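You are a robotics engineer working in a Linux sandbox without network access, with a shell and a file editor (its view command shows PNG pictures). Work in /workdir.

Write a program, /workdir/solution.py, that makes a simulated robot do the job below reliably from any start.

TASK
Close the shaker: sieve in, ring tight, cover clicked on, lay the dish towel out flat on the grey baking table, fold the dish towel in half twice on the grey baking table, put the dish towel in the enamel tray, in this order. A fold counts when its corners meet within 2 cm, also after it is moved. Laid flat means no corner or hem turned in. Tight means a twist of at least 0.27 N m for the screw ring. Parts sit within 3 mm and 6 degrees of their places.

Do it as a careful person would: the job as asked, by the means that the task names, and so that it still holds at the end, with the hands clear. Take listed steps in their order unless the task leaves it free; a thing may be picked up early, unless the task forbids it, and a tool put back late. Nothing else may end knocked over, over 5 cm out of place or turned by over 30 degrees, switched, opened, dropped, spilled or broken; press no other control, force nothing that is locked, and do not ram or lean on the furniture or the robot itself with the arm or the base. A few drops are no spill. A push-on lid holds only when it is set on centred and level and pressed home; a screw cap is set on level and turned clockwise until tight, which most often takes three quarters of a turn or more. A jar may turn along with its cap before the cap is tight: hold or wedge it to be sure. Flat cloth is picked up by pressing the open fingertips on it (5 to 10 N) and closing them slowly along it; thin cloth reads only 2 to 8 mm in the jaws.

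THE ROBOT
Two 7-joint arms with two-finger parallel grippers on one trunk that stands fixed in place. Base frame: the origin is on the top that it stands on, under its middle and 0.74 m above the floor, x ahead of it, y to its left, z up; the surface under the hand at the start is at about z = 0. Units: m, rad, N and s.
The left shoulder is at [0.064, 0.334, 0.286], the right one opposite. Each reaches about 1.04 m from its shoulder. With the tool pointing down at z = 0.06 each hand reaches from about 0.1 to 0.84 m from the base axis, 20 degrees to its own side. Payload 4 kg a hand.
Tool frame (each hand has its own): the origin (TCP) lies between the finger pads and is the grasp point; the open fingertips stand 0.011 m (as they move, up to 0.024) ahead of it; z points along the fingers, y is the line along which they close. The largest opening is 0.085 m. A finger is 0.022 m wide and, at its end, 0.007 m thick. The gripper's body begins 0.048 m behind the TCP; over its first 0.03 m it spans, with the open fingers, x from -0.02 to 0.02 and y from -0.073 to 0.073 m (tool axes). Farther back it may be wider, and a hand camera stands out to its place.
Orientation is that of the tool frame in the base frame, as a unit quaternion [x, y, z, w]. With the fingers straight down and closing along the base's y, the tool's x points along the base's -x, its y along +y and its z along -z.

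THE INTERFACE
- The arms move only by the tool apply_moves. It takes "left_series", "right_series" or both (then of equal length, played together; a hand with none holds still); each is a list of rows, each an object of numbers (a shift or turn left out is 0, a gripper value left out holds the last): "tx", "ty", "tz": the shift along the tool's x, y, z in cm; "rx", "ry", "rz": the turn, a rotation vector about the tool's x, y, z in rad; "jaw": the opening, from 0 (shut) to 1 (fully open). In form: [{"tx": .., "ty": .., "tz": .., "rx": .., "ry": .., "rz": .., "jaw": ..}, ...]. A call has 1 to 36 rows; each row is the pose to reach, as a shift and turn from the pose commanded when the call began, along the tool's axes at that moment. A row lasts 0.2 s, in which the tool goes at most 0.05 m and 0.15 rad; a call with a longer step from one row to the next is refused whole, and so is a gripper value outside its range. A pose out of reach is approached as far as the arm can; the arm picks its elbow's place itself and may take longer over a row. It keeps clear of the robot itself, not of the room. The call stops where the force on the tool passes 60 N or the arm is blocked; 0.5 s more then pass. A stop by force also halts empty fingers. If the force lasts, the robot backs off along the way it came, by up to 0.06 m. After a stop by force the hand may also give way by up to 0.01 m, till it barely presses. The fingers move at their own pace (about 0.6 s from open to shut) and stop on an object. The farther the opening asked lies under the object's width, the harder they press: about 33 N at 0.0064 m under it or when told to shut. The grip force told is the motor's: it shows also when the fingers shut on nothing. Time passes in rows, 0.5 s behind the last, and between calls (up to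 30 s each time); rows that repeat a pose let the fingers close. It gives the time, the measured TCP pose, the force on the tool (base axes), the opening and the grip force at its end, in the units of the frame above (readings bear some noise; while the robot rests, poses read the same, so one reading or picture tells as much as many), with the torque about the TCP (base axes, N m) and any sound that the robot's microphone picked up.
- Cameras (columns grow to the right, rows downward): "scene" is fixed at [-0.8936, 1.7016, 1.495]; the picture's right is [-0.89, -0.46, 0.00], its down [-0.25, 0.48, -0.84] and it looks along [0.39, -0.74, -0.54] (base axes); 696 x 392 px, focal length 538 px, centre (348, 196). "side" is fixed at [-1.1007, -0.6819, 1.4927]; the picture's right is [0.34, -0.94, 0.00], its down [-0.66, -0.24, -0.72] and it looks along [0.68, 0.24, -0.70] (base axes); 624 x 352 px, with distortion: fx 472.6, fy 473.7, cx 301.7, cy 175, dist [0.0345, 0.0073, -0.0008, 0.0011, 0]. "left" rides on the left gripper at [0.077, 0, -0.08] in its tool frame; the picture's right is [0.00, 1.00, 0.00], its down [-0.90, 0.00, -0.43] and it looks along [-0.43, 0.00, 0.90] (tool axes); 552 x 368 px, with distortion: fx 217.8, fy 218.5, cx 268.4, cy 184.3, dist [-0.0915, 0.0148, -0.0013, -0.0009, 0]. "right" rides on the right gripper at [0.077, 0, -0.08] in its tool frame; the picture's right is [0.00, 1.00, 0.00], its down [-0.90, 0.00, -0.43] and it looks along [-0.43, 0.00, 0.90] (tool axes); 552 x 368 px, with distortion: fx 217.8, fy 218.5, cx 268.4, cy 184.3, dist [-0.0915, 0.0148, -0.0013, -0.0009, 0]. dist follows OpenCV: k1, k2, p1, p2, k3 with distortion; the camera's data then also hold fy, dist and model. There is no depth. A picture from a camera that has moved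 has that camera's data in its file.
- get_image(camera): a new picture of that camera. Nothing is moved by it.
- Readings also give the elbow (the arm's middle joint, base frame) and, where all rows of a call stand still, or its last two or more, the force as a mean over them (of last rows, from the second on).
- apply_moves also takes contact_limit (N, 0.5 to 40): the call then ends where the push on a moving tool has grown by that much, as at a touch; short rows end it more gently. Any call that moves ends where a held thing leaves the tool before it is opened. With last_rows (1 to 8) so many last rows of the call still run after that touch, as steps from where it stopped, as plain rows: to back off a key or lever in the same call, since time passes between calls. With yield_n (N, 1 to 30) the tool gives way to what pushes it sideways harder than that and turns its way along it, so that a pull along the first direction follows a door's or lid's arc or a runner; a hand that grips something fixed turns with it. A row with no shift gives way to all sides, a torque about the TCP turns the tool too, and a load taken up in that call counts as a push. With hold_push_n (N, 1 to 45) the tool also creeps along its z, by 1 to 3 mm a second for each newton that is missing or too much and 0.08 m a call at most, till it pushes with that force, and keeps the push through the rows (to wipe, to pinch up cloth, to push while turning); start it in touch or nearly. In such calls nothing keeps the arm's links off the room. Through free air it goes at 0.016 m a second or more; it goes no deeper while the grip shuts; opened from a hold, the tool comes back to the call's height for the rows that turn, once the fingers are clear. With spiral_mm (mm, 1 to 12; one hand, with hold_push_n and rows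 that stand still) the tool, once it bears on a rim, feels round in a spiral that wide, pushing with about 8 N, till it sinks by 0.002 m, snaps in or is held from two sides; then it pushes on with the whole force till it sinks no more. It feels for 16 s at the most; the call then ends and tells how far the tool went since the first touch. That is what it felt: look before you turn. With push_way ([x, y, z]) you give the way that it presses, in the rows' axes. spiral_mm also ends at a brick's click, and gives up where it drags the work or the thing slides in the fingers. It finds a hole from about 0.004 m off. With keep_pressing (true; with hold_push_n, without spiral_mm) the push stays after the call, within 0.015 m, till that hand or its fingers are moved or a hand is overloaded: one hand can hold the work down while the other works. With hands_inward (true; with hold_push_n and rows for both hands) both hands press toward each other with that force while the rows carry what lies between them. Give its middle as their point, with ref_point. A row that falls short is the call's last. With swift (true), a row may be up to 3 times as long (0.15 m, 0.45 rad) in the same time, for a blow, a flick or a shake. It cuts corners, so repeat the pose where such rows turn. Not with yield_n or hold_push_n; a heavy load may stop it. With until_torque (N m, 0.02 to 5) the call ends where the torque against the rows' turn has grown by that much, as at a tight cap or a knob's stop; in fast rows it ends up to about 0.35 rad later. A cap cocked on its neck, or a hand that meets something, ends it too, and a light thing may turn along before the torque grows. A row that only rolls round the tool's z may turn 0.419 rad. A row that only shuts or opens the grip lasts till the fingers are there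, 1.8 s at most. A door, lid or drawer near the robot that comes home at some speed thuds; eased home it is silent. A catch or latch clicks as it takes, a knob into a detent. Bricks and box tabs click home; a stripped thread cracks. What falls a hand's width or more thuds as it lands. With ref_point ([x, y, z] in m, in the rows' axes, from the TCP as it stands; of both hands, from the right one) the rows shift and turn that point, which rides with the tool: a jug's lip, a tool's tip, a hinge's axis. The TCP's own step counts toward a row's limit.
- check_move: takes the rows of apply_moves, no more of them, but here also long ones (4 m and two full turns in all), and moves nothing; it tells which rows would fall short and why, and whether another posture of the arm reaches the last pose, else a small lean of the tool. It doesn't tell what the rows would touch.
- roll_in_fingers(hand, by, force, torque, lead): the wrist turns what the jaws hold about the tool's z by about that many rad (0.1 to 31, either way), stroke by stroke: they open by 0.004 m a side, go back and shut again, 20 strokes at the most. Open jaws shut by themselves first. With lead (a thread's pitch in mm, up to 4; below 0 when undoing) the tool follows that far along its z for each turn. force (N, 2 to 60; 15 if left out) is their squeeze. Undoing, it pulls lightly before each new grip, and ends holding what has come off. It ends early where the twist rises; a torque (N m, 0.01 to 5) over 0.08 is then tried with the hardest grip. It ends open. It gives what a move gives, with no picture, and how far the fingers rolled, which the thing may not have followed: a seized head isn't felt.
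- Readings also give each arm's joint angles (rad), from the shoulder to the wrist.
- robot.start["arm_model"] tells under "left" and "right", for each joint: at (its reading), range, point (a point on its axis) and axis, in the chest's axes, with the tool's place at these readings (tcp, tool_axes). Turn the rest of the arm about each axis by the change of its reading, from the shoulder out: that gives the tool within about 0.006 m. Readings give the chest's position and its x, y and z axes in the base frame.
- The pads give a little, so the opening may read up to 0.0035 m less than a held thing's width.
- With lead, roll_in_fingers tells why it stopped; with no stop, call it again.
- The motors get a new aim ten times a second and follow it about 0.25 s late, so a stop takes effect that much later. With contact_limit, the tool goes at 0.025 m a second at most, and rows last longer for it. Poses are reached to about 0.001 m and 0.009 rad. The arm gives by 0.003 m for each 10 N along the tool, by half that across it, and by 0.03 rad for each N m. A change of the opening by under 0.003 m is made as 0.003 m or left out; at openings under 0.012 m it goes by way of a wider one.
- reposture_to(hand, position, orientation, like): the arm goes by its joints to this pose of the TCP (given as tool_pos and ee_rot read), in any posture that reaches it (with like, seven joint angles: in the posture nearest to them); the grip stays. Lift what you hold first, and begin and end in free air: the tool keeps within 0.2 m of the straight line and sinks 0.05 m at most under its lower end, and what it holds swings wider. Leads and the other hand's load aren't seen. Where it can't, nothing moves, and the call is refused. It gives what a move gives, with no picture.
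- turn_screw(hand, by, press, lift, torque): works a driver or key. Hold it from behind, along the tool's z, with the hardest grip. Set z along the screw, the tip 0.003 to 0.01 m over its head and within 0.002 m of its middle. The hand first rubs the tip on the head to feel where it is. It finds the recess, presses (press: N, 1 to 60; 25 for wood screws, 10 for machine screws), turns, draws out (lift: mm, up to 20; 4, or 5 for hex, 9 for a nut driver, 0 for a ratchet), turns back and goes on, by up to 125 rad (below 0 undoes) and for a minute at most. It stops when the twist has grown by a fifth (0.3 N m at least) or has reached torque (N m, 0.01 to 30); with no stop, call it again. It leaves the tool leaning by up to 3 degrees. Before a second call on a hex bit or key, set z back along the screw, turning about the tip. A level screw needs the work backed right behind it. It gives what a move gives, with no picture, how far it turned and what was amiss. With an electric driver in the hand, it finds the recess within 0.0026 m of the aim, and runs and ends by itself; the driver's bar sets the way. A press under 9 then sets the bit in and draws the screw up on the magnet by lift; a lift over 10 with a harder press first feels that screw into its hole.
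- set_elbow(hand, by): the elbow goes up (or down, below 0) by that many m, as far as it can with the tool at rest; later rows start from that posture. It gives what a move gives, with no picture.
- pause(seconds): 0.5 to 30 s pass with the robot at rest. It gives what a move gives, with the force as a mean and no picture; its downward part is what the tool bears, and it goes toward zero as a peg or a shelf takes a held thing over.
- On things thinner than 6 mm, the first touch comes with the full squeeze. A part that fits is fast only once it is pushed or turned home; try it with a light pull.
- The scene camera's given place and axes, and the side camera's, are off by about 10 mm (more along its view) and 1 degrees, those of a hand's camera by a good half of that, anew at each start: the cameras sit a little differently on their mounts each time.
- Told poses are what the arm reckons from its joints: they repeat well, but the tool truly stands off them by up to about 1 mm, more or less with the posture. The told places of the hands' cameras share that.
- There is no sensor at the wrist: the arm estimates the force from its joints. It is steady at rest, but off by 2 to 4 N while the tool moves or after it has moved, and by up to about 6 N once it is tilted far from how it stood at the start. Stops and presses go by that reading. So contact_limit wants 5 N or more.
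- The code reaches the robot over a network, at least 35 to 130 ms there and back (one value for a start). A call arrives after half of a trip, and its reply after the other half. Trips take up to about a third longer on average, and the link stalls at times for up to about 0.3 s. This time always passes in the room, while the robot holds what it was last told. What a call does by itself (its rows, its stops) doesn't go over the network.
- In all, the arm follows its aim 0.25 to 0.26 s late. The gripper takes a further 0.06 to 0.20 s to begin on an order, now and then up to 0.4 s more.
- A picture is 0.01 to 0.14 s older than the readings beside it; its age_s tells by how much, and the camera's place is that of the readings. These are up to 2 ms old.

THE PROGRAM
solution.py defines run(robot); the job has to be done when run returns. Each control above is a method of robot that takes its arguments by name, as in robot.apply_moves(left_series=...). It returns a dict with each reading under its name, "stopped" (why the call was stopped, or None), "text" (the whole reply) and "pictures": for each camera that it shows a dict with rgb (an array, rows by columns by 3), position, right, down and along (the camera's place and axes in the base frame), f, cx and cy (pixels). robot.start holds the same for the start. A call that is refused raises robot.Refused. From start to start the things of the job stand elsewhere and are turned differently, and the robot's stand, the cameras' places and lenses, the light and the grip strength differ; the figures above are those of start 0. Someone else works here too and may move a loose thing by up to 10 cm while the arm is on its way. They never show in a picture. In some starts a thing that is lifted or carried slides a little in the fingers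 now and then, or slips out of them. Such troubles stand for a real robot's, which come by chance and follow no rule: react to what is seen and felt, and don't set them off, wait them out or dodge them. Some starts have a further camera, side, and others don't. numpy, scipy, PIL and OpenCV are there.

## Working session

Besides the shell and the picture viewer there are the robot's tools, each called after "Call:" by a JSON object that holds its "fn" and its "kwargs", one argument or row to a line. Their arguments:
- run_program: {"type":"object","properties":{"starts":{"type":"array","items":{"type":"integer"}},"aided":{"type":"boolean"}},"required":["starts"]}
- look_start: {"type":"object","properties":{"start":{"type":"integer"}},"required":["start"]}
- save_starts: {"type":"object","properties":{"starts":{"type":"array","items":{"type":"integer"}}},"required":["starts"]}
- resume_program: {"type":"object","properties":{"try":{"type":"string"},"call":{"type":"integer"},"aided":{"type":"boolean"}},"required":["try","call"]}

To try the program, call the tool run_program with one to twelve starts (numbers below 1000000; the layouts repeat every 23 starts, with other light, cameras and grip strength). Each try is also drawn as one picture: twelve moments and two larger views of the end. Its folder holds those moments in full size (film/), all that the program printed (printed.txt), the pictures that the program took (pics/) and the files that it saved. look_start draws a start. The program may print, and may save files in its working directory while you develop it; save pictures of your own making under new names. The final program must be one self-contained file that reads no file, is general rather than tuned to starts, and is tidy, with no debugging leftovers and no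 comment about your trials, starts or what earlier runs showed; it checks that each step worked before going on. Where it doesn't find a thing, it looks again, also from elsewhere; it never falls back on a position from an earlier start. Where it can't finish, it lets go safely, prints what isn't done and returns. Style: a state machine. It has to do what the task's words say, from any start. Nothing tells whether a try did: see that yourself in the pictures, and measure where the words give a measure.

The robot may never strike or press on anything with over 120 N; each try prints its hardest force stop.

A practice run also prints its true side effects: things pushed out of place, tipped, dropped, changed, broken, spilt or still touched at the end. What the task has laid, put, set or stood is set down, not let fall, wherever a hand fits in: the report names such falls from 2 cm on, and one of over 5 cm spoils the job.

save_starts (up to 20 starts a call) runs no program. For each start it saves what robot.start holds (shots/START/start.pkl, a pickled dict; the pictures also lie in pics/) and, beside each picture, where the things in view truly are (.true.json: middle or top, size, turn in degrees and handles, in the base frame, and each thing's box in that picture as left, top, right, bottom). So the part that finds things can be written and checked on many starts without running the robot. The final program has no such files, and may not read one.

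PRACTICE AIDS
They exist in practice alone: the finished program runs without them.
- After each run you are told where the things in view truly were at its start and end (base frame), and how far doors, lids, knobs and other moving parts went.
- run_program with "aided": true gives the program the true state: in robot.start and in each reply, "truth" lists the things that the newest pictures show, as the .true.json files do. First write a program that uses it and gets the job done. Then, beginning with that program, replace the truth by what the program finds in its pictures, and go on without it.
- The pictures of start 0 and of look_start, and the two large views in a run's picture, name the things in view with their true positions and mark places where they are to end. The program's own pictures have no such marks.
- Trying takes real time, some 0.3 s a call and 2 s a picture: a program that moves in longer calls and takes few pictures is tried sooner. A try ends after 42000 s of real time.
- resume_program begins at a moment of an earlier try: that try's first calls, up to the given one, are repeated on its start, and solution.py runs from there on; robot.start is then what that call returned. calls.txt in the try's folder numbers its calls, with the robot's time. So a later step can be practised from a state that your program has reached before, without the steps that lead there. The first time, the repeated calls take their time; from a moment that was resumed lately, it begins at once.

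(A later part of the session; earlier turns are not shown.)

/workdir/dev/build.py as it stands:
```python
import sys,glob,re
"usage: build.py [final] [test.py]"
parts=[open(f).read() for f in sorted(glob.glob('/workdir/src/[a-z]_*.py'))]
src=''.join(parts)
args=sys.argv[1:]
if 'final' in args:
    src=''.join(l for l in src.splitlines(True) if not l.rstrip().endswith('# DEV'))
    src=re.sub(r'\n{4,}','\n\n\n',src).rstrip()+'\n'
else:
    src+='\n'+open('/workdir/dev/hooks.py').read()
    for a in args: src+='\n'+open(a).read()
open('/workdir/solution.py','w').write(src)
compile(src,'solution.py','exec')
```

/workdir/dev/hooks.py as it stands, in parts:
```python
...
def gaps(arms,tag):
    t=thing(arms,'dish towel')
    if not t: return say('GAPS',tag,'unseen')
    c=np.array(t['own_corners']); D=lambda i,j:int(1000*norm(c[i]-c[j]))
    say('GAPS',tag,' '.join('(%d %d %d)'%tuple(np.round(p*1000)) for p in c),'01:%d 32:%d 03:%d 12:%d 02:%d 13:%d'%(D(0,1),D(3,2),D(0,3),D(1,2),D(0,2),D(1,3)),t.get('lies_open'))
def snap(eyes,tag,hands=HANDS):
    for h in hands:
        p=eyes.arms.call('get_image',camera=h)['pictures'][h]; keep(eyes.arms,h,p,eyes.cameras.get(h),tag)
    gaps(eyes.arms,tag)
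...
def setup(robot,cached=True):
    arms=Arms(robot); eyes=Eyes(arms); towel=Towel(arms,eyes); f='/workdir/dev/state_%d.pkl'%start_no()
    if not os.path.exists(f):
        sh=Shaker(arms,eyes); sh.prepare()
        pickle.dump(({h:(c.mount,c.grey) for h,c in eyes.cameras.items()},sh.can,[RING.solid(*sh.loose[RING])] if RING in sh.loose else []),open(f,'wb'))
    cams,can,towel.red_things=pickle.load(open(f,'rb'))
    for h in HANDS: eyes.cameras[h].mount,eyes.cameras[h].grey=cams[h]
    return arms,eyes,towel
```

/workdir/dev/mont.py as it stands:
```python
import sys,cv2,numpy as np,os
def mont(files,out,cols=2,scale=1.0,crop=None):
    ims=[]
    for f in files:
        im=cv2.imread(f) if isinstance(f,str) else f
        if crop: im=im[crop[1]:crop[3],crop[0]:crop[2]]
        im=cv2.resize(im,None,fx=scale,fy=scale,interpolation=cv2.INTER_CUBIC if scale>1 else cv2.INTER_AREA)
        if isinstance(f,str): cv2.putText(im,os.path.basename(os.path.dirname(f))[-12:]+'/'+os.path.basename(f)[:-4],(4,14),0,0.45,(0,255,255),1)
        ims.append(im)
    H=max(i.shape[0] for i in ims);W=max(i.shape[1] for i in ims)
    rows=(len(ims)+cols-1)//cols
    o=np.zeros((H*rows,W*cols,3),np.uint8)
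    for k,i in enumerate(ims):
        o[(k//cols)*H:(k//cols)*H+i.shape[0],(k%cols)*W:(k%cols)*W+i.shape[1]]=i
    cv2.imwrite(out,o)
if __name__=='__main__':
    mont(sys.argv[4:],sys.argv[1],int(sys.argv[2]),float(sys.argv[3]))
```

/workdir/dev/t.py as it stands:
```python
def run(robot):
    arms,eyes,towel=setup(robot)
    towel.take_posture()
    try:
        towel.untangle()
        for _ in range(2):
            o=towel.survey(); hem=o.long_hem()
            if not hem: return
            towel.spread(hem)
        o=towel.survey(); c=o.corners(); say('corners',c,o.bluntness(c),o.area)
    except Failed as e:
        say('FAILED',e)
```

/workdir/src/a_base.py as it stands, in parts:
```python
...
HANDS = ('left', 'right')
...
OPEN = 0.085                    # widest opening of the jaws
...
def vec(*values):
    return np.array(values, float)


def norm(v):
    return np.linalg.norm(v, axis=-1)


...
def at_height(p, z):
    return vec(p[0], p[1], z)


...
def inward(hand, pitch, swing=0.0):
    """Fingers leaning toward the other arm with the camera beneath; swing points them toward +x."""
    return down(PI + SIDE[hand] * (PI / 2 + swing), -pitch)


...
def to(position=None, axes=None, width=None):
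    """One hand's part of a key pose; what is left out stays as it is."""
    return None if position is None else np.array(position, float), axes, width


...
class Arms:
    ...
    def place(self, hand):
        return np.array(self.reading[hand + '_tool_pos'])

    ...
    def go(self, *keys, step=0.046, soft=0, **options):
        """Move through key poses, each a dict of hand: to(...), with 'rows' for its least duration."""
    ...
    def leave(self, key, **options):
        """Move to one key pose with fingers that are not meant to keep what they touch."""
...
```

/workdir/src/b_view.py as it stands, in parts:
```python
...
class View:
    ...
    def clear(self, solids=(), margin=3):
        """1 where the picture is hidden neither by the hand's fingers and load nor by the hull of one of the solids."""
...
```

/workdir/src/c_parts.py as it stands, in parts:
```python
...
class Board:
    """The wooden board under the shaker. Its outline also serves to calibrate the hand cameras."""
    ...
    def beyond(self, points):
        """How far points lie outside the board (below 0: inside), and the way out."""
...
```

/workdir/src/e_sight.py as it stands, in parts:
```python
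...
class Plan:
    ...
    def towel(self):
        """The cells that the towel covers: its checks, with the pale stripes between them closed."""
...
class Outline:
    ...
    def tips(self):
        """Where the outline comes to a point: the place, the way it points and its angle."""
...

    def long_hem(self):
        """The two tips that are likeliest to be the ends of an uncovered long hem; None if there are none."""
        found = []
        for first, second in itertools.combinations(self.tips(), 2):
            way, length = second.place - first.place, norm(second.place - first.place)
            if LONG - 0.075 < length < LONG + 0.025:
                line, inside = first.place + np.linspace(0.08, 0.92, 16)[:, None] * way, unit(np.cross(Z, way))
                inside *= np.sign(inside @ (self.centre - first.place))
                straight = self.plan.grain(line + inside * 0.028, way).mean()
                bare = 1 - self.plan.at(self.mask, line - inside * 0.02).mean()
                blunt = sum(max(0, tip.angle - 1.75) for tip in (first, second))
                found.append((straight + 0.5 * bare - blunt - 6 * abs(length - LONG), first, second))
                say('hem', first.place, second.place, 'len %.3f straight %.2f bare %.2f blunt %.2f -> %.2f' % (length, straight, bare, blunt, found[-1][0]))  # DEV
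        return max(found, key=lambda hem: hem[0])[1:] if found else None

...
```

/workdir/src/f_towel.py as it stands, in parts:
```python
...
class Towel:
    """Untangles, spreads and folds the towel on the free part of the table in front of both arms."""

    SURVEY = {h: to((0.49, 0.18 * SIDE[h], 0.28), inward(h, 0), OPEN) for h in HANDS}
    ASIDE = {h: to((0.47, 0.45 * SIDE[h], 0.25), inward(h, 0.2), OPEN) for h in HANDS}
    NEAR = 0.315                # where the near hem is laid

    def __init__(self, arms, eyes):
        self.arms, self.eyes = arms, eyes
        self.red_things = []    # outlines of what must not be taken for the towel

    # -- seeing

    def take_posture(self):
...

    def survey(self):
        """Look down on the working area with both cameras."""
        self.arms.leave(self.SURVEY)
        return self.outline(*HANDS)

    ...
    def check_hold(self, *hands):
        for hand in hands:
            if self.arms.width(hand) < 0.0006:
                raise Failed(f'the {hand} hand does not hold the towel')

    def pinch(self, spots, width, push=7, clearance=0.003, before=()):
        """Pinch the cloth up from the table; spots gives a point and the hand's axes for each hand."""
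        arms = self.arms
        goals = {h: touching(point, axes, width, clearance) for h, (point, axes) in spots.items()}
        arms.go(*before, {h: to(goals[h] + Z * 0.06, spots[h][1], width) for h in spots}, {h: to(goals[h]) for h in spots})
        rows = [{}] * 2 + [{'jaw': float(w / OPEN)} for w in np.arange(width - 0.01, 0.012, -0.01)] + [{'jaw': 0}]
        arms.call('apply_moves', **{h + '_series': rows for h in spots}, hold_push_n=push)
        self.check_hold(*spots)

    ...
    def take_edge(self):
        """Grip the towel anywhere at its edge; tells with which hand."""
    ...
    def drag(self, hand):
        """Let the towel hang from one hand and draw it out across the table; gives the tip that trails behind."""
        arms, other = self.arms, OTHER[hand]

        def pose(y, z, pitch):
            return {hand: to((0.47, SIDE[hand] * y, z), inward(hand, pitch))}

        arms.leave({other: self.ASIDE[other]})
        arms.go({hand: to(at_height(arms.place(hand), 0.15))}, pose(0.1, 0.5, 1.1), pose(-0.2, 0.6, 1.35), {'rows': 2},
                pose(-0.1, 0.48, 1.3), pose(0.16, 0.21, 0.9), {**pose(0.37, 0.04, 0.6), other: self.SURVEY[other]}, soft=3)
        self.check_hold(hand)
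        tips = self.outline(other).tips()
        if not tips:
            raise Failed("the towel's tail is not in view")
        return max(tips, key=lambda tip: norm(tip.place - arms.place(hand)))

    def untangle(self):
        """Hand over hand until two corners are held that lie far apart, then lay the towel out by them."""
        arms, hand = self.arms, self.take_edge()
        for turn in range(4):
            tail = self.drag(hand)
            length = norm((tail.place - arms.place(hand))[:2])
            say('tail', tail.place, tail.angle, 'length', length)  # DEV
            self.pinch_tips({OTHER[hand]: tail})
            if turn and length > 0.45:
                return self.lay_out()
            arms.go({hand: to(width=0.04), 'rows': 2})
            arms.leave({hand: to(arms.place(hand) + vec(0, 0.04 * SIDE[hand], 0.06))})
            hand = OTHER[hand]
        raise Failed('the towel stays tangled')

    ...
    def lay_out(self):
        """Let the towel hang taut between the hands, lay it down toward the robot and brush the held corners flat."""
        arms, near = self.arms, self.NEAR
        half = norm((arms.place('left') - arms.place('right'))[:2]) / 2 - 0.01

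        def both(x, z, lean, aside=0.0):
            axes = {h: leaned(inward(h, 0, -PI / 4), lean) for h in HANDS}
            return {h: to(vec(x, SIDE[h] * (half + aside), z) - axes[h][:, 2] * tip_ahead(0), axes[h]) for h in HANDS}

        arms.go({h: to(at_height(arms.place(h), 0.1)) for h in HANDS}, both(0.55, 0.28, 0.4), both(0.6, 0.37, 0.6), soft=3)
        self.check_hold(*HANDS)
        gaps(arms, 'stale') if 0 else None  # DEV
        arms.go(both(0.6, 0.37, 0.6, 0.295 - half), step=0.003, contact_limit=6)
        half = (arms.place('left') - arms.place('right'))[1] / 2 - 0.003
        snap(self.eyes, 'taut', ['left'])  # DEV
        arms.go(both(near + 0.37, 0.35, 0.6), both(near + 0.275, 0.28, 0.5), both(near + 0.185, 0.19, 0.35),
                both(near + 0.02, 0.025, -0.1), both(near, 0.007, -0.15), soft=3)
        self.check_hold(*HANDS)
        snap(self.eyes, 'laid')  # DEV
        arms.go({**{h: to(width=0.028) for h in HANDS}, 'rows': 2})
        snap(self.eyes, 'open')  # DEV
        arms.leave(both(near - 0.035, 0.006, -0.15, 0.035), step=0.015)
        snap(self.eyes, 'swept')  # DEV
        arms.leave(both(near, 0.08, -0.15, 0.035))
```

Call:
{"fn": "run_program", "kwargs": {
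  "starts": [3,6],
  "aided": true
}}

```text
start 3: the program ran to its end; ended at 112 s after 42 calls; force stops 0; side effects: dish towel is still touched; picture: runs/034_start3/film.png
truly, at the start (base frame, m): sieve top middle [0.226, 0.212, 0.022], turned 130.0 degrees; screw ring middle [0.041, 0.22, 0.02], turned -144.0 degrees; dust cover middle [0.112, 0.088, 0.019], turned 70.0 degrees; dish towel middle [0.156, -0.186, 0.025], its own corners [[0.227, -0.292, 0.001], [0.125, -0.169, 0.001], [0.03, -0.14, 0.003], [0.232, -0.243, 0.026]], 15% lying open; grey baking table top [0.33, -0.23, 0.0], turned 90.0 degrees; towel tray top [0.129, -0.594, 0.004], turned -90.0 degrees; enamel tray middle [0.129, -0.594, 0.014], turned -90.0 degrees
truly, at the end (base frame, m): sieve top middle [0.226, 0.212, 0.022], turned 130.0 degrees; screw ring middle [0.041, 0.22, 0.02], turned -144.0 degrees; dust cover middle [0.112, 0.088, 0.019], turned 70.0 degrees; dish towel middle [0.343, 0.063, 0.007], its own corners [[0.264, -0.192, 0.001], [0.391, 0.062, 0.002], [0.307, 0.311, 0.013], [0.525, -0.004, 0.011]], 41% lying open; grey baking table top [0.33, -0.23, 0.0], turned 90.0 degrees; towel tray top [0.129, -0.594, 0.004], turned -90.0 degrees; small drying board middle [0.135, 0.16, 0.006], turned -90.0 degrees; shaker can middle [0.195, 0.125, 0.055], turned -90.0 degrees; enamel tray middle [0.129, -0.594, 0.014], turned -90.0 degrees

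start 6: the program ran to its end; ended at 136 s after 61 calls; force stops 1, the hardest at 60 N; side effects: shaker board is still touched; picture: runs/034_start6/film.png
truly, at the start (base frame, m): sieve top middle [0.216, 0.207, 0.022], turned -63.0 degrees; screw ring middle [0.049, 0.214, 0.02], turned 28.0 degrees; dust cover middle [0.107, 0.112, 0.019], turned 44.0 degrees; dish towel middle [0.157, -0.206, 0.027], its own corners [[0.221, -0.309, 0.001], [0.12, -0.196, 0.001], [0.02, -0.173, 0.002], [0.231, -0.275, 0.044]], 15% lying open; grey baking table top [0.33, -0.23, 0.0], turned 90.0 degrees; towel tray top [0.133, -0.656, 0.004], turned -70.0 degrees; enamel tray middle [0.133, -0.656, 0.014], turned -70.0 degrees; shaker can middle [0.195, 0.125, 0.055], turned -90.0 degrees
truly, at the end (base frame, m): sieve top middle [0.216, 0.207, 0.021], turned -63.0 degrees; screw ring middle [0.049, 0.214, 0.019], turned 28.0 degrees; dust cover middle [0.107, 0.112, 0.018], turned 44.0 degrees; dish towel middle [0.394, 0.072, 0.005], its own corners [[0.603, -0.119, 0.01], [0.413, 0.259, 0.001], [0.386, 0.264, 0.008], [0.272, -0.187, 0.003]], 68% lying open; grey baking table top [0.33, -0.23, 0.0], turned 90.0 degrees; towel tray top [0.133, -0.656, 0.004], turned -70.0 degrees; shaker can middle [0.195, 0.125, 0.054], turned -90.0 degrees; small drying board middle [0.135, 0.16, 0.006], turned -90.0 degrees; pink mailer middle [0.315, -0.21, -0.356], turned -90.0 degrees; pink mailer front wall middle [0.212, -0.21, -0.356], turned to 0.0 degrees (shut 90.0, open 0.0); pink mailer left outer wall middle [0.315, -0.065, -0.356], turned to 0.0 degrees (shut 90.0, open 0.0); pink mailer left front ear middle [0.213, -0.075, -0.356], turned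 to -0.0 degrees (shut 90.0, open 0.0); pink mailer back wall middle [0.418, -0.21, -0.356], turned to -0.0 degrees (shut 90.0, open 0.0); pink mailer right front ear middle [0.213, -0.345, -0.356], turned to -0.0 degrees (shut 90.0, open 0.0); pink mailer right outer wall middle [0.315, -0.355, -0.356], turned to -0.0 degrees (shut 90.0, open 0.0); pink mailer left inner wall middle [0.315, 0.014, -0.356], turned to 0.0 degrees (shut 90.0, open 0.0)
truly, parts that move: pink mailer front wall turns from 90 (shut) to 0 (open) degrees: 0 at the start, 0 to 0 on the way, 0 at the end; pink mailer right front ear turns from 90 (shut) to 0 (open) degrees: -0 at the start, -0 to -0 on the way, -0 at the end; pink mailer right outer wall turns from 90 (shut) to 0 (open) degrees: -0 at the start, -0 to -0 on the way, -0 at the end; pink mailer left front ear turns from 90 (shut) to 0 (open) degrees: -0 at the start, -0 to -0 on the way, -0 at the end; pink mailer back wall turns from 90 (shut) to 0 (open) degrees: -0 at the start, -0 to -0 on the way, -0 at the end; pink mailer left outer wall turns from 90 (shut) to 0 (open) degrees: 0 at the start, 0 to 0 on the way, 0 at the end; pink mailer right inner wall turns from 90 (shut) to 0 (open) degrees: 0 at the start, 0 to 0 on the way, 0 at the end; pink mailer left lid wing turns from 90 (shut) to 0 (open) degrees: 0 at the start, 0 to 0 on the way, 0 at the end
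```

```bash
cd /workdir; cat > dev/sum.sh <<'E'
#!/bin/bash
for d in /workdir/runs/$1_*; do echo == $(basename $d); grep -vE "^[0-9]+ (apply|get_i|repos|pic)|^calib|^search|^can|as much as was asked" $d/log.txt | awk '!(/^GAPS/ && $2==p){print} {p=(/^GAPS/)?$2:""}' | grep -vE "${2:-NOTHING}" | cut -c1-150; done
E
chmod +x dev/sum.sh; dev/sum.sh 034 "GAPS (open|swept|shut)"; grep -E "^[0-9]+ apply" runs/034_start3/log.txt | cut -c1-170 | tail -22;  python3 dev/mont.py v/m.png 3 0.7 runs/034_start*/p*map.png
```

```text
== 034_start3
lift right [0.2665, -0.2188, 0.0] {'centre': [0.156, -0.186, 0.025], 'own_corners': [[0.227, -0.292, 0.001], [0.125, -0.169, 0.001], [0.03, -0.14, 0.0
GAPS survey (432 -310 14) (526 -9 1) (458 19 13) (495 -114 26) 01:315 32:138 03:206 12:74 02:330 13:112 0.28
tail [0.442, 0.045, 0.0] 1.7758 length 0.4166
GAPS survey (485 -116 1) (499 121 5) (469 374 2) (517 70 1) 01:237 32:307 03:188 12:254 02:490 13:54 0.32
tail [0.486, -0.107, 0.0] 1.6766 length 0.4747
GAPS taut (601 -276 370) (614 14 302) (616 289 377) (611 -42 163) 01:298 32:394 03:312 12:285 02:565 13:149 0.15
GAPS laid (317 -274 6) (391 19 2) (335 289 6) (528 -40 11) 01:302 32:381 03:315 12:275 02:563 13:149 0.4
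GAPS survey (268 -206 1) (391 65 2) (307 315 8) (525 -4 11) 01:297 32:386 03:327 12:263 02:522 13:150 0.42
hem [0.258, -0.197, 0.0] [0.264, 0.318, 0.0] len 0.515 straight 0.09 bare 1.00 blunt 0.00 -> 0.47
hem [0.258, -0.197, 0.0] [0.275, 0.245, 0.0] len 0.442 straight -0.10 bare 1.00 blunt 0.75 -> -0.66
FAILED the left hand does not hold the towel
== 034_start6
lift right [0.2599, -0.2255, 0.0] {'centre': [0.157, -0.206, 0.027], 'own_corners': [[0.221, -0.309, 0.001], [0.12, -0.196, 0.001], [0.02, -0.173, 0.0
GAPS survey (416 -309 5) (441 -116 2) (524 -21 1) (467 -348 35) 01:194 32:333 03:70 12:126 02:307 13:235 0.29
tail [0.487, 0.006, 0.0] 2.0061 length 0.3768
GAPS survey (507 -121 13) (384 249 2) (459 342 1) (521 57 1) 01:390 32:291 03:178 12:119 02:465 13:235 0.32
tail [0.505, -0.11, 0.0] 1.6788 length 0.4787
GAPS taut (600 -274 368) (563 161 232) (539 272 299) (616 -81 111) 01:457 32:407 03:321 12:131 02:553 13:275 0.16
GAPS laid (318 -272 5) (362 155 1) (294 281 1) (567 -83 1) 01:429 32:455 03:312 12:143 02:553 13:314 0.54
GAPS survey (291 -271 1) (358 146 1) (294 270 1) (567 -83 1) 01:422 32:446 03:333 12:139 02:541 13:310 0.6
hem [0.285, -0.26, 0.0] [0.268, 0.231, 0.0] len 0.491 straight -0.07 bare 0.69 blunt 0.57 -> -0.32
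hem [0.564, -0.08, 0.0] [0.328, 0.268, 0.0] len 0.420 straight 0.63 bare 1.00 blunt 0.00 -> 0.68
hem [0.564, -0.08, 0.0] [0.268, 0.231, 0.0] len 0.429 straight 0.40 bare 0.12 blunt 0.41 -> -0.34
GAPS taut (605 -155 75) (589 239 191) (636 227 279) (599 -238 372) 01:411 32:475 03:308 12:100 02:434 13:510 0.12
GAPS laid (618 -151 10) (440 230 1) (402 229 10) (318 -234 11) 01:420 32:470 03:311 12:39 02:437 13:479 0.65
GAPS survey (603 -119 10) (413 259 1) (386 264 8) (272 -186 3) 01:423 32:464 03:337 12:28 02:440 13:466 0.68
hem [0.274, -0.184, 0.0] [0.438, 0.281, 0.0] len 0.493 straight -0.49 bare 0.06 blunt 0.49 -> -0.96
hem [0.274, -0.184, 0.0] [0.265, 0.268, 0.0] len 0.452 straight 0.80 bare 1.00 blunt 0.00 -> 1.04
hem [0.598, -0.117, 0.0] [0.438, 0.281, 0.0] len 0.429 straight 0.74 bare 0.36 blunt 0.55 -> -0.03
hem [0.598, -0.117, 0.0] [0.265, 0.268, 0.0] len 0.509 straight -0.45 bare 0.00 blunt 0.06 -> -0.59
    | stopped in row 20 (left hand): the force on the tool passed its limit at 60 N (the readings are from after the stop); the commanded pose is now 
FAILED stopped in row 20 (left hand): the force on the tool passed its limit at 60 N (the readings are from after the stop); the commanded pose is now
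8 apply t=29.0(42) r [0.2592, -0.2221, 0.0299] F[1.1, -2.1, 8.0] w0.0022
9 apply t=29.8(8) l [0.4706, 0.4505, 0.2508] F[-0.6, -1.2, -2.4] w0.0853
10 apply t=35.5(49) l [0.4704, 0.4506, 0.2506] F[-0.5, -1.1, -2.3] w0.0853 r [0.473, 0.0728, 0.5524] F[-1.0, -0.7, 1.5] w0.0014
11 apply t=41.1(45) l [0.4902, 0.1793, 0.2792] F[-0.2, -0.8, -0.4] w0.0853 r [0.4715, -0.3706, 0.0402] F[0.2, 0.2, 1.5] w0.0014
13 apply t=45.1(30) l [0.4402, 0.0354, 0.0259] F[1.6, -2.0, 1.3] w0.0382
14 apply t=51.9(55) l [0.4416, 0.0344, 0.0267] F[1.7, -1.8, 6.9] w0.0032
16 apply t=53.3(8) r [0.4723, -0.3705, 0.0403] F[0.2, -0.1, 1.3] w0.0396
17 apply t=54.4(6) r [0.4718, -0.4106, 0.1] F[0.0, -1.2, 1.0] w0.0396
18 apply t=56.2(10) r [0.471, -0.4495, 0.2505] F[-0.6, -0.4, -1.3] w0.0850
19 apply t=61.6(34) l [0.4703, -0.1154, 0.5662] F[-4.0, -1.8, -6.3] w0.0032 r [0.4711, -0.4499, 0.2503] F[-0.8, -0.7, -1.2] w0.0850
20 apply t=67.1(29) l [0.4688, 0.3674, 0.0375] F[-1.8, -2.2, -2.6] w0.0032 r [0.4902, -0.18, 0.2787] F[0.3, -1.3, -0.1] w0.0850
22 apply t=71.5(25) r [0.4822, -0.0989, 0.0242] F[-1.3, -0.4, 0.0] w0.0382
23 apply t=74.3(16) r [0.4835, -0.0983, 0.0251] F[0.1, 0.1, 5.4] w0.0014
25 apply t=78.1(23) l [0.586, 0.2219, 0.3897] F[1.8, -0.5, -3.6] w0.0032 r [0.5866, -0.2242, 0.3863] F[0.6, 0.8, -0.6] w0.0014
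26 apply t=83.3(29) l [0.5858, 0.274, 0.3895] F[-0.3, -4.4, -2.2] w0.0029 r [0.5859, -0.2752, 0.3894] F[0.6, 3.3, -1.2] w0.0014
28 apply t=87.4(24) l [0.3218, 0.2733, 0.0343] F[2.4, -3.7, 6.2] w0.0029 r [0.3189, -0.2726, 0.0315] F[-0.3, 3.2, 2.0] w0.0014
31 apply t=89.6(12) l [0.3224, 0.2726, 0.0353] F[-0.9, -0.3, -1.6] w0.0277 r [0.3195, -0.2721, 0.0322] F[-1.2, -1.3, 0.9] w0.0277
34 apply t=91.6(13) l [0.2818, 0.3077, 0.029] F[2.4, -3.9, 7.5] w0.0281 r [0.2826, -0.3088, 0.0292] F[0.0, 0.2, 0.9] w0.0277
37 apply t=92.7(5) l [0.3185, 0.3069, 0.1001] F[-0.3, -0.2, -0.1] w0.0277 r [0.3196, -0.3058, 0.1034] F[-1.1, -0.1, -0.4] w0.0277
38 apply t=95.1(3) l [0.4898, 0.1798, 0.2807] F[-1.6, -1.0, -1.7] w0.0853 r [0.4891, -0.1802, 0.2801] F[-1.3, -0.6, -0.5] w0.0850
41 apply t=100.0(9) l [0.2638, 0.3118, 0.0247] F[0.4, -1.7, -0.8] w0.0385 r [0.2606, -0.1949, 0.024] F[-1.0, -0.9, 1.6] w0.0385
42 apply t=112.0(66) l [0.2633, 0.3116, 0.0254] F[0.9, -0.2, 7.2] w0.0000 r [0.2605, -0.195, 0.0246] F[-2.2, -0.7, 8.2] w0.0022
```

View /workdir/v/m.png

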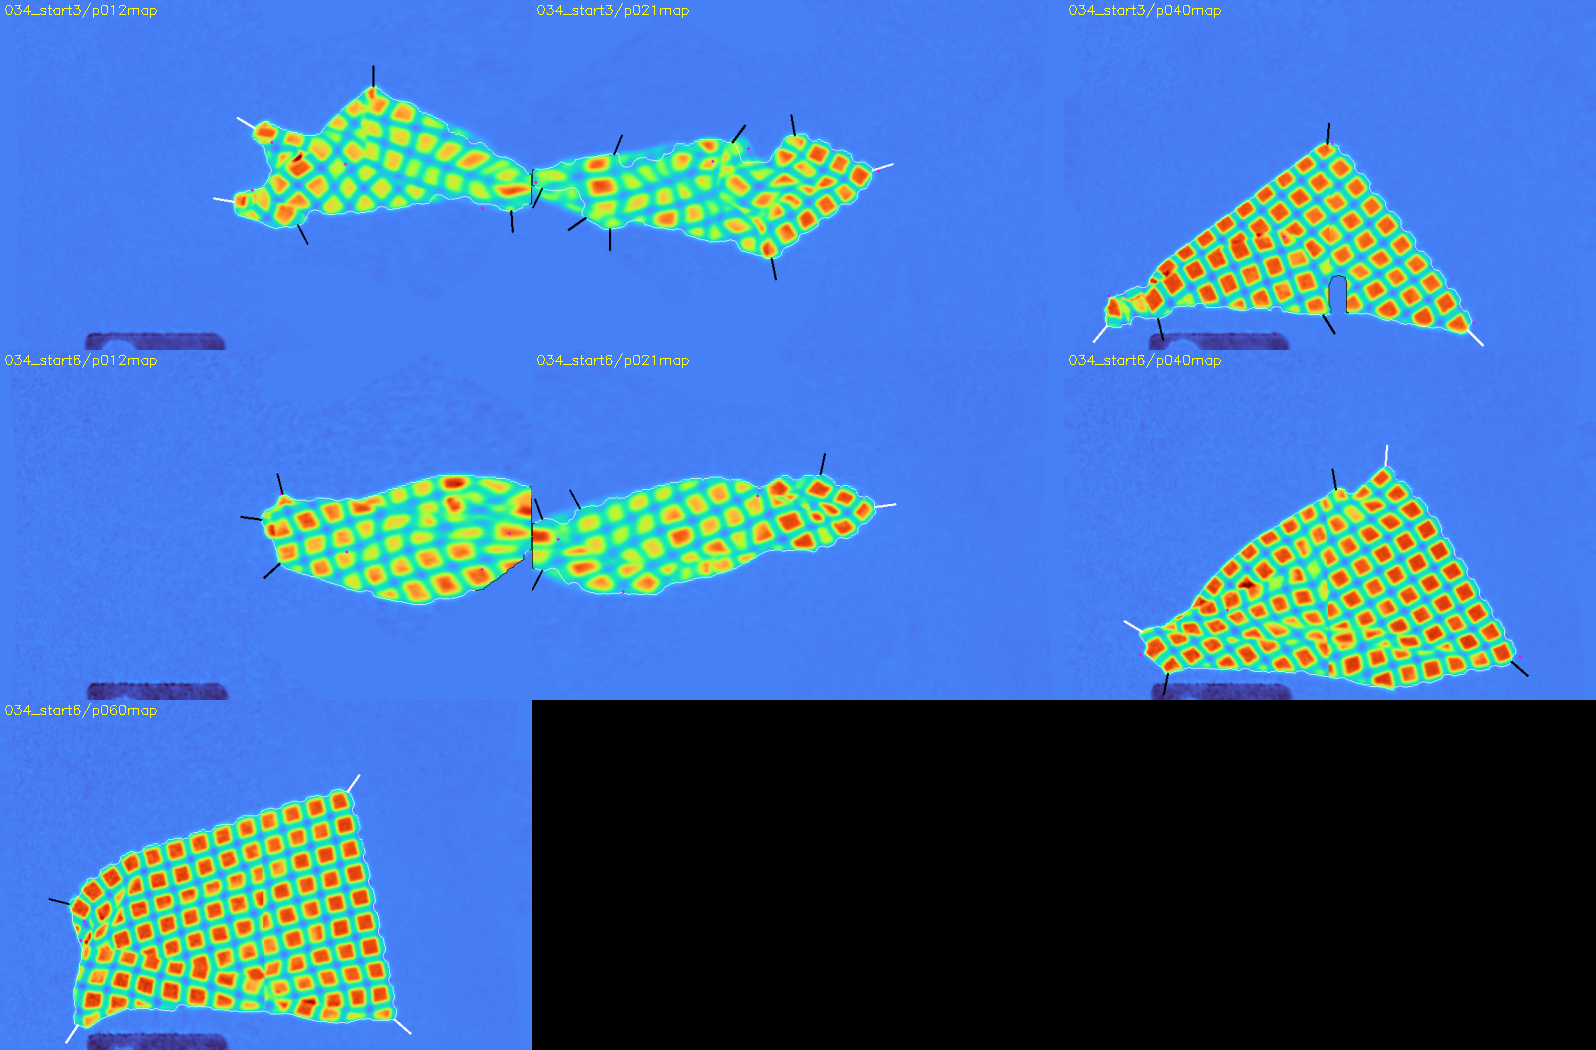

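```bash
cd /workdir && grep -E "GAPS" runs/034_start3/log.txt | tail -9 | cut -c1-100;  grep -E "GAPS" runs/034_start6/log.txt | tail -19 | cut -c1-100 | uniq; ls runs/034_start3/film; python3 dev/mont.py v/m.png 4 0.72 runs/034_start3/p0{12,15,21,24,27,29,30,32,33,35,36,39}[lr]*.png runs/034_start6/p0{12,15,21,39,43,44,47,59}[lr]*.png
```

```text
GAPS survey (432 -310 14) (526 -9 1) (458 19 13) (495 -114 26) 01:315 32:138 03:206 12:74 02:330 13:
GAPS shut (433 -309 14) (527 -9 1) (465 28 2) (494 -114 25) 01:314 32:146 03:204 12:72 02:338 13:112
GAPS survey (485 -116 1) (499 121 5) (469 374 2) (517 70 1) 01:237 32:307 03:188 12:254 02:490 13:54
GAPS shut (487 -98 1) (500 121 6) (470 374 2) (517 70 1) 01:219 32:307 03:170 12:254 02:472 13:53 0.
GAPS taut (601 -276 370) (614 14 302) (616 289 377) (611 -42 163) 01:298 32:394 03:312 12:285 02:565
GAPS laid (317 -274 6) (391 19 2) (335 289 6) (528 -40 11) 01:302 32:381 03:315 12:275 02:563 13:149
GAPS open (263 -221 1) (398 44 2) (346 280 4) (528 -26 11) 01:297 32:356 03:329 12:241 02:507 13:147
GAPS swept (268 -206 1) (391 64 2) (303 316 4) (525 -4 11) 01:296 32:389 03:327 12:266 02:523 13:150
GAPS survey (268 -206 1) (391 65 2) (307 315 8) (525 -4 11) 01:297 32:386 03:327 12:263 02:522 13:15
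GAPS survey (416 -309 5) (441 -116 2) (524 -21 1) (467 -348 35) 01:194 32:333 03:70 12:126 02:307 13
GAPS shut (415 -310 6) (442 -110 2) (521 -12 1) (467 -348 35) 01:201 32:342 03:70 12:125 02:316 13:2
GAPS survey (507 -121 13) (384 249 2) (459 342 1) (521 57 1) 01:390 32:291 03:178 12:119 02:465 13:2
GAPS shut (505 -101 1) (384 249 2) (459 342 1) (521 57 1) 01:370 32:291 03:158 12:119 02:445 13:235 
GAPS taut (600 -274 368) (563 161 232) (539 272 299) (616 -81 111) 01:457 32:407 03:321 12:131 02:55
GAPS laid (318 -272 5) (362 155 1) (294 281 1) (567 -83 1) 01:429 32:455 03:312 12:143 02:553 13:314
GAPS open (291 -271 1) (359 146 1) (299 270 1) (567 -83 1) 01:422 32:443 03:333 12:137 02:541 13:309
GAPS swept (291 -271 1) (358 146 1) (294 270 1) (567 -83 1) 01:422 32:446 03:333 12:139 02:541 13:31
GAPS survey (291 -271 1) (358 146 1) (294 270 1) (567 -83 1) 01:422 32:446 03:333 12:139 02:541 13:3
GAPS shut (287 -258 1) (361 154 1) (298 276 1) (555 -82 5) 01:418 32:440 03:320 12:137 02:534 13:305
GAPS taut (605 -155 75) (589 239 191) (636 227 279) (599 -238 372) 01:411 32:475 03:308 12:100 02:43
GAPS laid (618 -151 10) (440 230 1) (402 229 10) (318 -234 11) 01:420 32:470 03:311 12:39 02:437 13:
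GAPS open (618 -151 10) (440 230 1) (408 224 12) (288 -218 3) 01:420 32:458 03:336 12:34 02:429 13:4
GAPS swept (604 -119 10) (412 258 1) (380 256 7) (275 -190 3) 01:423 32:458 03:336 12:32 02:436 13:4
GAPS survey (603 -119 10) (413 259 1) (386 264 8) (272 -186 3) 01:423 32:464 03:337 12:28 02:440 13:
00_0s.png
01_13s.png
02_25s.png
03_36s.png
04_41s.png
05_52s.png
06_67s.png
07_74s.png
08_83s.png
09_90s.png
10_112s.png
11_112s.png
```

View /workdir/v/m.png

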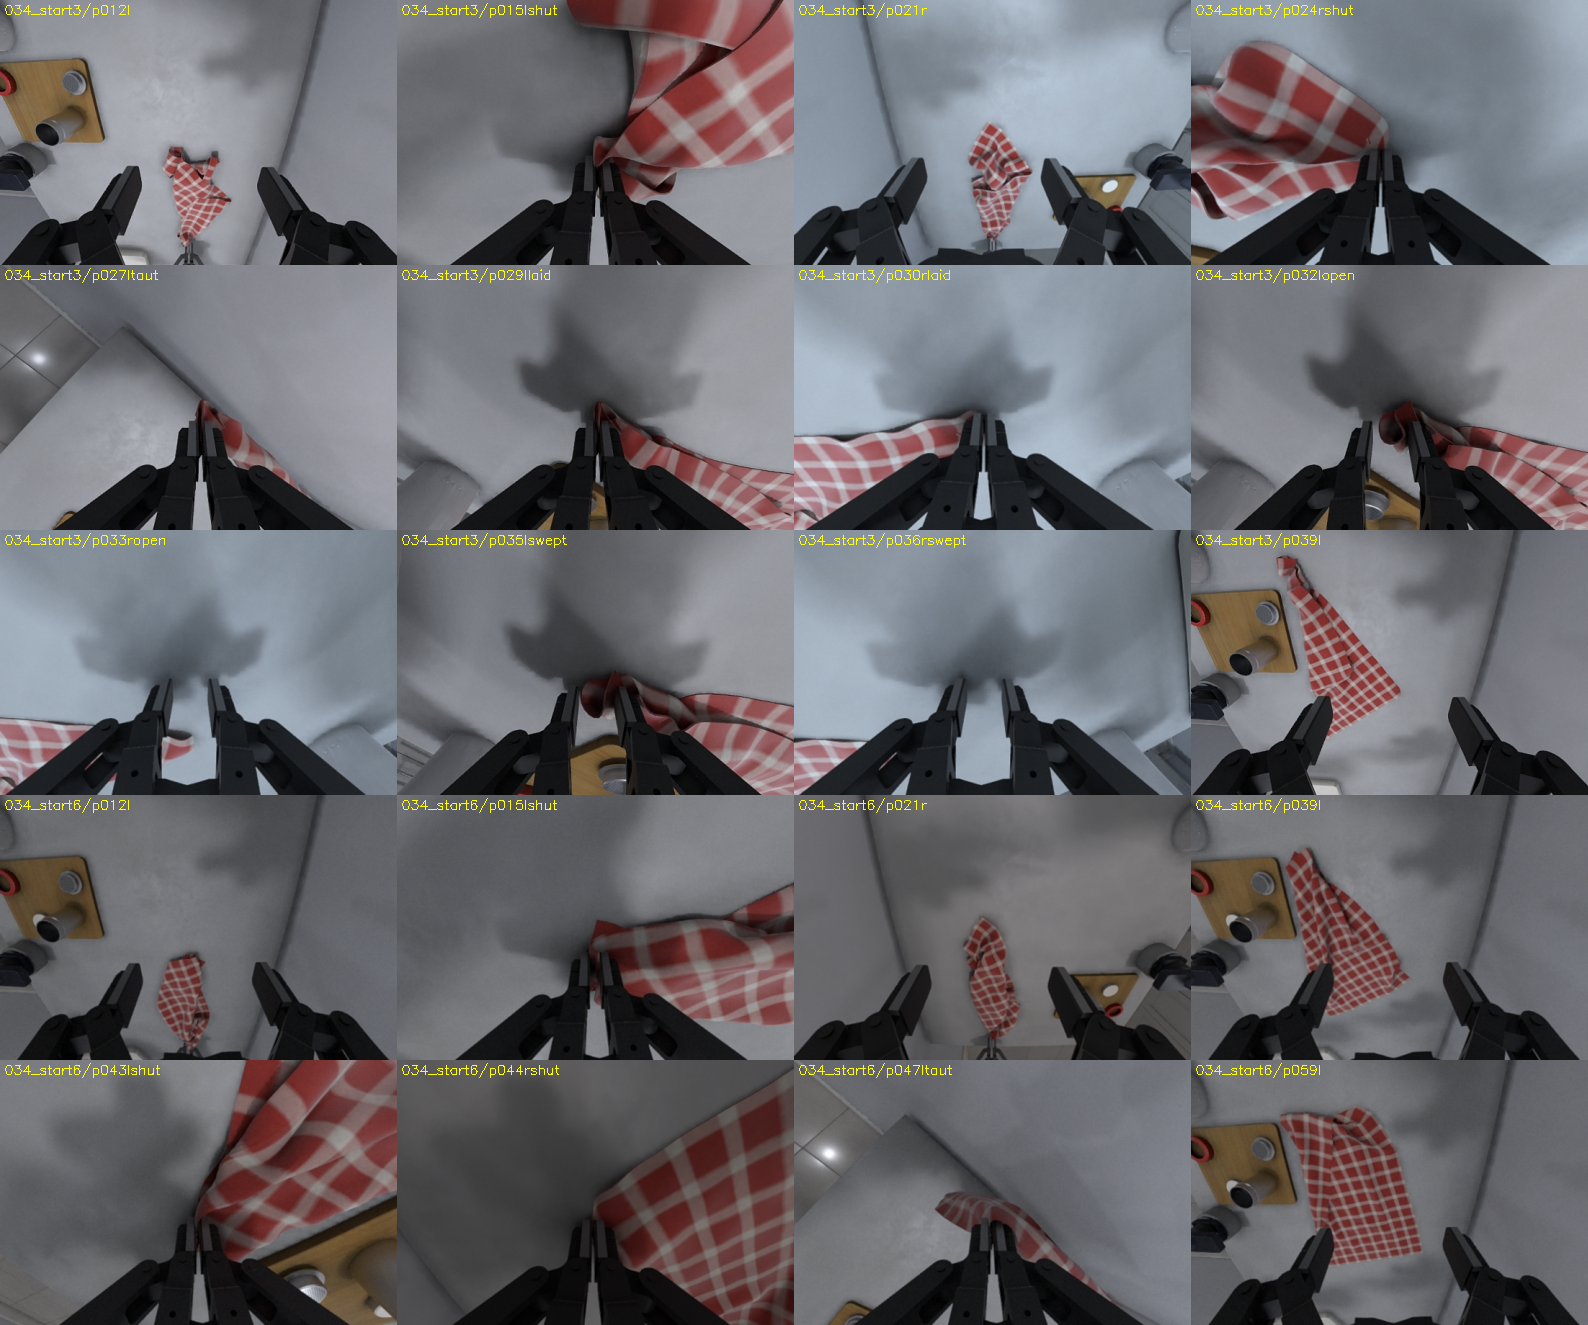

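```bash
cd /workdir && python3 - <<'E'
s=open('src/f_towel.py').read()
s=s.replace("NEAR = 0.315 ","NEAR = 0.33  ")
s=s.replace('''    def pinch(self, spots, width, push=7, clearance=0.003, before=()):''','''    def shake(self, hands, stroke):
        places = {h: self.arms.place(h) for h in hands}
        self.arms.go(*[{h: to(places[h] + stroke * share) for h in hands} for share in (0.5, -0.5) * 3 + (0, 0)], step=0.149, swift=True)

    def pinch(self, spots, width, push=7, clearance=0.003, before=()):''')
s=s.replace('''        arms.go({hand: to(at_height(arms.place(hand), 0.15))}, pose(0.1, 0.5, 1.1), pose(-0.2, 0.6, 1.35), {'rows': 2},
                pose(-0.1, 0.48, 1.3), pose(0.16, 0.21, 0.9), {**pose(0.37, 0.04, 0.6), other: self.SURVEY[other]}, soft=3)''',
'''        arms.go({hand: to(at_height(arms.place(hand), 0.15))}, pose(0.1, 0.5, 1.1), pose(-0.17, 0.6, 1.35), soft=3)
        snap(self.eyes, 'hang', [other])  # DEV
        self.shake([hand], Y * 0.14)
        snap(self.eyes, 'shaken', [other])  # DEV
        arms.go(pose(-0.1, 0.48, 1.3), pose(0.16, 0.21, 0.9), {**pose(0.37, 0.04, 0.6), other: self.SURVEY[other]}, soft=3)''')
s=s.replace("inward(h, 0.2), OPEN) for h in HANDS}\n    NEAR","inward(h, 0.6), OPEN) for h in HANDS}\n    NEAR")
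s=s.replace('''        arms, hand = self.arms, self.take_edge()
        for turn in range(4):''','''        arms, hand, length = self.arms, self.take_edge(), 0
        for _ in range(5):''')
s=s.replace('''            length = norm((tail.place - arms.place(hand))[:2])
''','''            last, length = length, norm((tail.place - arms.place(hand))[:2])
''')
s=s.replace("if turn and length > 0.45:","if min(last, length) > 0.45:")
a=s.index("        gaps(arms, 'stale')")
s=s[:a]+'''        arms.go(both(0.6, 0.37, 0.6, 0.295 - half), step=0.003, contact_limit=6)
        half = (arms.place('left') - arms.place('right'))[1] / 2 - 0.004
        snap(self.eyes, 'taut', ['left'])  # DEV
        arms.go(both(0.56, 0.37, 0.6))
        self.shake(HANDS, Z * 0.12)
        snap(self.eyes, 'zshake', ['left'])  # DEV
        self.shake(HANDS, X * 0.14)
        snap(self.eyes, 'xshake', ['left'])  # DEV
        arms.go(both(near + 0.365, 0.35, 0.6), both(near + 0.275, 0.28, 0.5), both(near + 0.185, 0.19, 0.35),
                both(near + 0.02, 0.025, -0.05, -0.002), both(near, 0.008, -0.05, -0.004), soft=3)
        self.check_hold(*HANDS)
        snap(self.eyes, 'laid')  # DEV
        arms.go({**{h: to(width=0.04) for h in HANDS}, 'rows': 2})
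        snap(self.eyes, 'open')  # DEV
        arms.leave(both(near - 0.01, 0.07, 0, 0.01))
'''
s=s.replace('''    def survey(self):''','''    def clear(self, tip):
        """Whether the fingers have room round a tip."""
        return self.board.beyond(tip.place)[0] > 0.03

    def survey(self):''')
open('src/f_towel.py','w').write(s)
s=open('src/e_sight.py').read()
s=s.replace("def long_hem(self):","def long_hem(self, usable=bool):").replace("combinations(self.tips(), 2)","combinations(filter(usable, self.tips()), 2)")
open('src/e_sight.py','w').write(s)
s=open('dev/hooks.py').read()
s=s.replace("    for h in HANDS: eyes.cameras[h].mount","    towel.board=Board(vec(0.135,0.16,0,0.1,0.125))\n    for h in HANDS: eyes.cameras[h].mount")
open('dev/hooks.py','w').write(s)
E
grep calibrate runs/033_start3/log.txt | head -1; sed -i 's/o.long_hem()/o.long_hem(towel.clear)/' dev/t.py; python3 dev/build.py dev/t.py
```

```text
calibrate [0.0021, 0.0058, 0.0046, 0.0028, 0.0056, -0.0052, 0.1346, 0.1588, 1.5731, 0.0988, 0.1186] 0.9124
```

Call:
{"fn": "run_program", "kwargs": {
  "starts": [3,6],
  "aided": true
}}

```text
start 3: the program ran to its end; ended at 116 s after 46 calls; force stops 0; side effects: dish towel is still touched; picture: runs/035_start3/film.png
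truly, at the start (base frame, m): sieve top middle [0.226, 0.212, 0.022], turned 130.0 degrees; screw ring middle [0.041, 0.22, 0.02], turned -144.0 degrees; dust cover middle [0.112, 0.088, 0.019], turned 70.0 degrees; dish towel middle [0.156, -0.186, 0.025], its own corners [[0.227, -0.292, 0.001], [0.125, -0.169, 0.001], [0.03, -0.14, 0.003], [0.232, -0.243, 0.026]], 15% lying open; grey baking table top [0.33, -0.23, 0.0], turned 90.0 degrees; towel tray top [0.129, -0.594, 0.004], turned -90.0 degrees; enamel tray middle [0.129, -0.594, 0.014], turned -90.0 degrees
truly, at the end (base frame, m): sieve top middle [0.226, 0.212, 0.022], turned 130.0 degrees; screw ring middle [0.041, 0.22, 0.02], turned -144.0 degrees; dust cover middle [0.112, 0.088, 0.019], turned 70.0 degrees; dish towel middle [0.558, 0.007, 0.334], its own corners [[0.595, -0.291, 0.362], [0.513, 0.115, 0.171], [0.547, 0.285, 0.378], [0.621, -0.062, 0.292]], 17% lying open; grey baking table top [0.33, -0.23, 0.0], turned 90.0 degrees; towel tray top [0.129, -0.594, 0.004], turned -90.0 degrees

start 6: the program ran to its end; ended at 53 s after 17 calls; force stops 0; side effects: dish towel is still touched; picture: runs/035_start6/film.png
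truly, at the start (base frame, m): sieve top middle [0.216, 0.207, 0.022], turned -63.0 degrees; screw ring middle [0.049, 0.214, 0.02], turned 28.0 degrees; dust cover middle [0.107, 0.112, 0.019], turned 44.0 degrees; dish towel middle [0.157, -0.206, 0.027], its own corners [[0.221, -0.309, 0.001], [0.12, -0.196, 0.001], [0.02, -0.173, 0.002], [0.231, -0.275, 0.044]], 15% lying open; grey baking table top [0.33, -0.23, 0.0], turned 90.0 degrees; towel tray top [0.133, -0.656, 0.004], turned -70.0 degrees; enamel tray middle [0.133, -0.656, 0.014], turned -70.0 degrees; shaker can middle [0.195, 0.125, 0.055], turned -90.0 degrees
truly, at the end (base frame, m): sieve top middle [0.216, 0.207, 0.022], turned -63.0 degrees; screw ring middle [0.049, 0.214, 0.02], turned 28.0 degrees; dust cover middle [0.107, 0.112, 0.019], turned 44.0 degrees; dish towel middle [0.446, -0.2, 0.016], its own corners [[0.42, -0.31, 0.002], [0.457, -0.076, 0.001], [0.437, 0.074, 0.001], [0.466, -0.354, 0.033]], 32% lying open; grey baking table top [0.33, -0.23, 0.0], turned 90.0 degrees; towel tray top [0.133, -0.656, 0.004], turned -70.0 degrees; shaker can middle [0.195, 0.125, 0.055], turned -90.0 degrees; small drying board middle [0.135, 0.16, 0.006], turned -90.0 degrees; pink mailer left inner wall middle [0.315, 0.014, -0.356], turned to 0.0 degrees (shut 90.0, open 0.0); pink mailer left lid wing middle [0.52, -0.085, -0.356], turned to 0.0 degrees (shut 90.0, open 0.0); pink mailer left outer wall middle [0.315, -0.065, -0.356], turned to 0.0 degrees (shut 90.0, open 0.0); pink mailer right outer wall middle [0.315, -0.355, -0.356], turned to -0.0 degrees (shut 90.0, open 0.0); pink mailer right inner wall middle [0.315, -0.434, -0.356], turned to 0.0 degrees (shut 90.0, open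 0.0); pink mailer back wall middle [0.418, -0.21, -0.356], turned to -0.0 degrees (shut 90.0, open 0.0); enamel tray middle [0.133, -0.656, 0.014], turned -70.0 degrees; cake mix box middle [0.4, -0.6, -0.332], turned -87.0 degrees
truly, parts that move: pink mailer front wall turns from 90 (shut) to 0 (open) degrees: 0 at the start, 0 to 0 on the way, 0 at the end; pink mailer right front ear turns from 90 (shut) to 0 (open) degrees: -0 at the start, -0 to -0 on the way, -0 at the end; pink mailer right outer wall turns from 90 (shut) to 0 (open) degrees: -0 at the start, -0 to -0 on the way, -0 at the end; pink mailer left front ear turns from 90 (shut) to 0 (open) degrees: -0 at the start, -0 to -0 on the way, -0 at the end; pink mailer back wall turns from 90 (shut) to 0 (open) degrees: -0 at the start, -0 to -0 on the way, -0 at the end; pink mailer left outer wall turns from 90 (shut) to 0 (open) degrees: 0 at the start, 0 to 0 on the way, 0 at the end; pink mailer right inner wall turns from 90 (shut) to 0 (open) degrees: 0 at the start, 0 to 0 on the way, 0 at the end; pink mailer left inner wall turns from 90 (shut) to 0 (open) degrees: 0 at the start, 0 to 0 on the way, 0 at the end
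```

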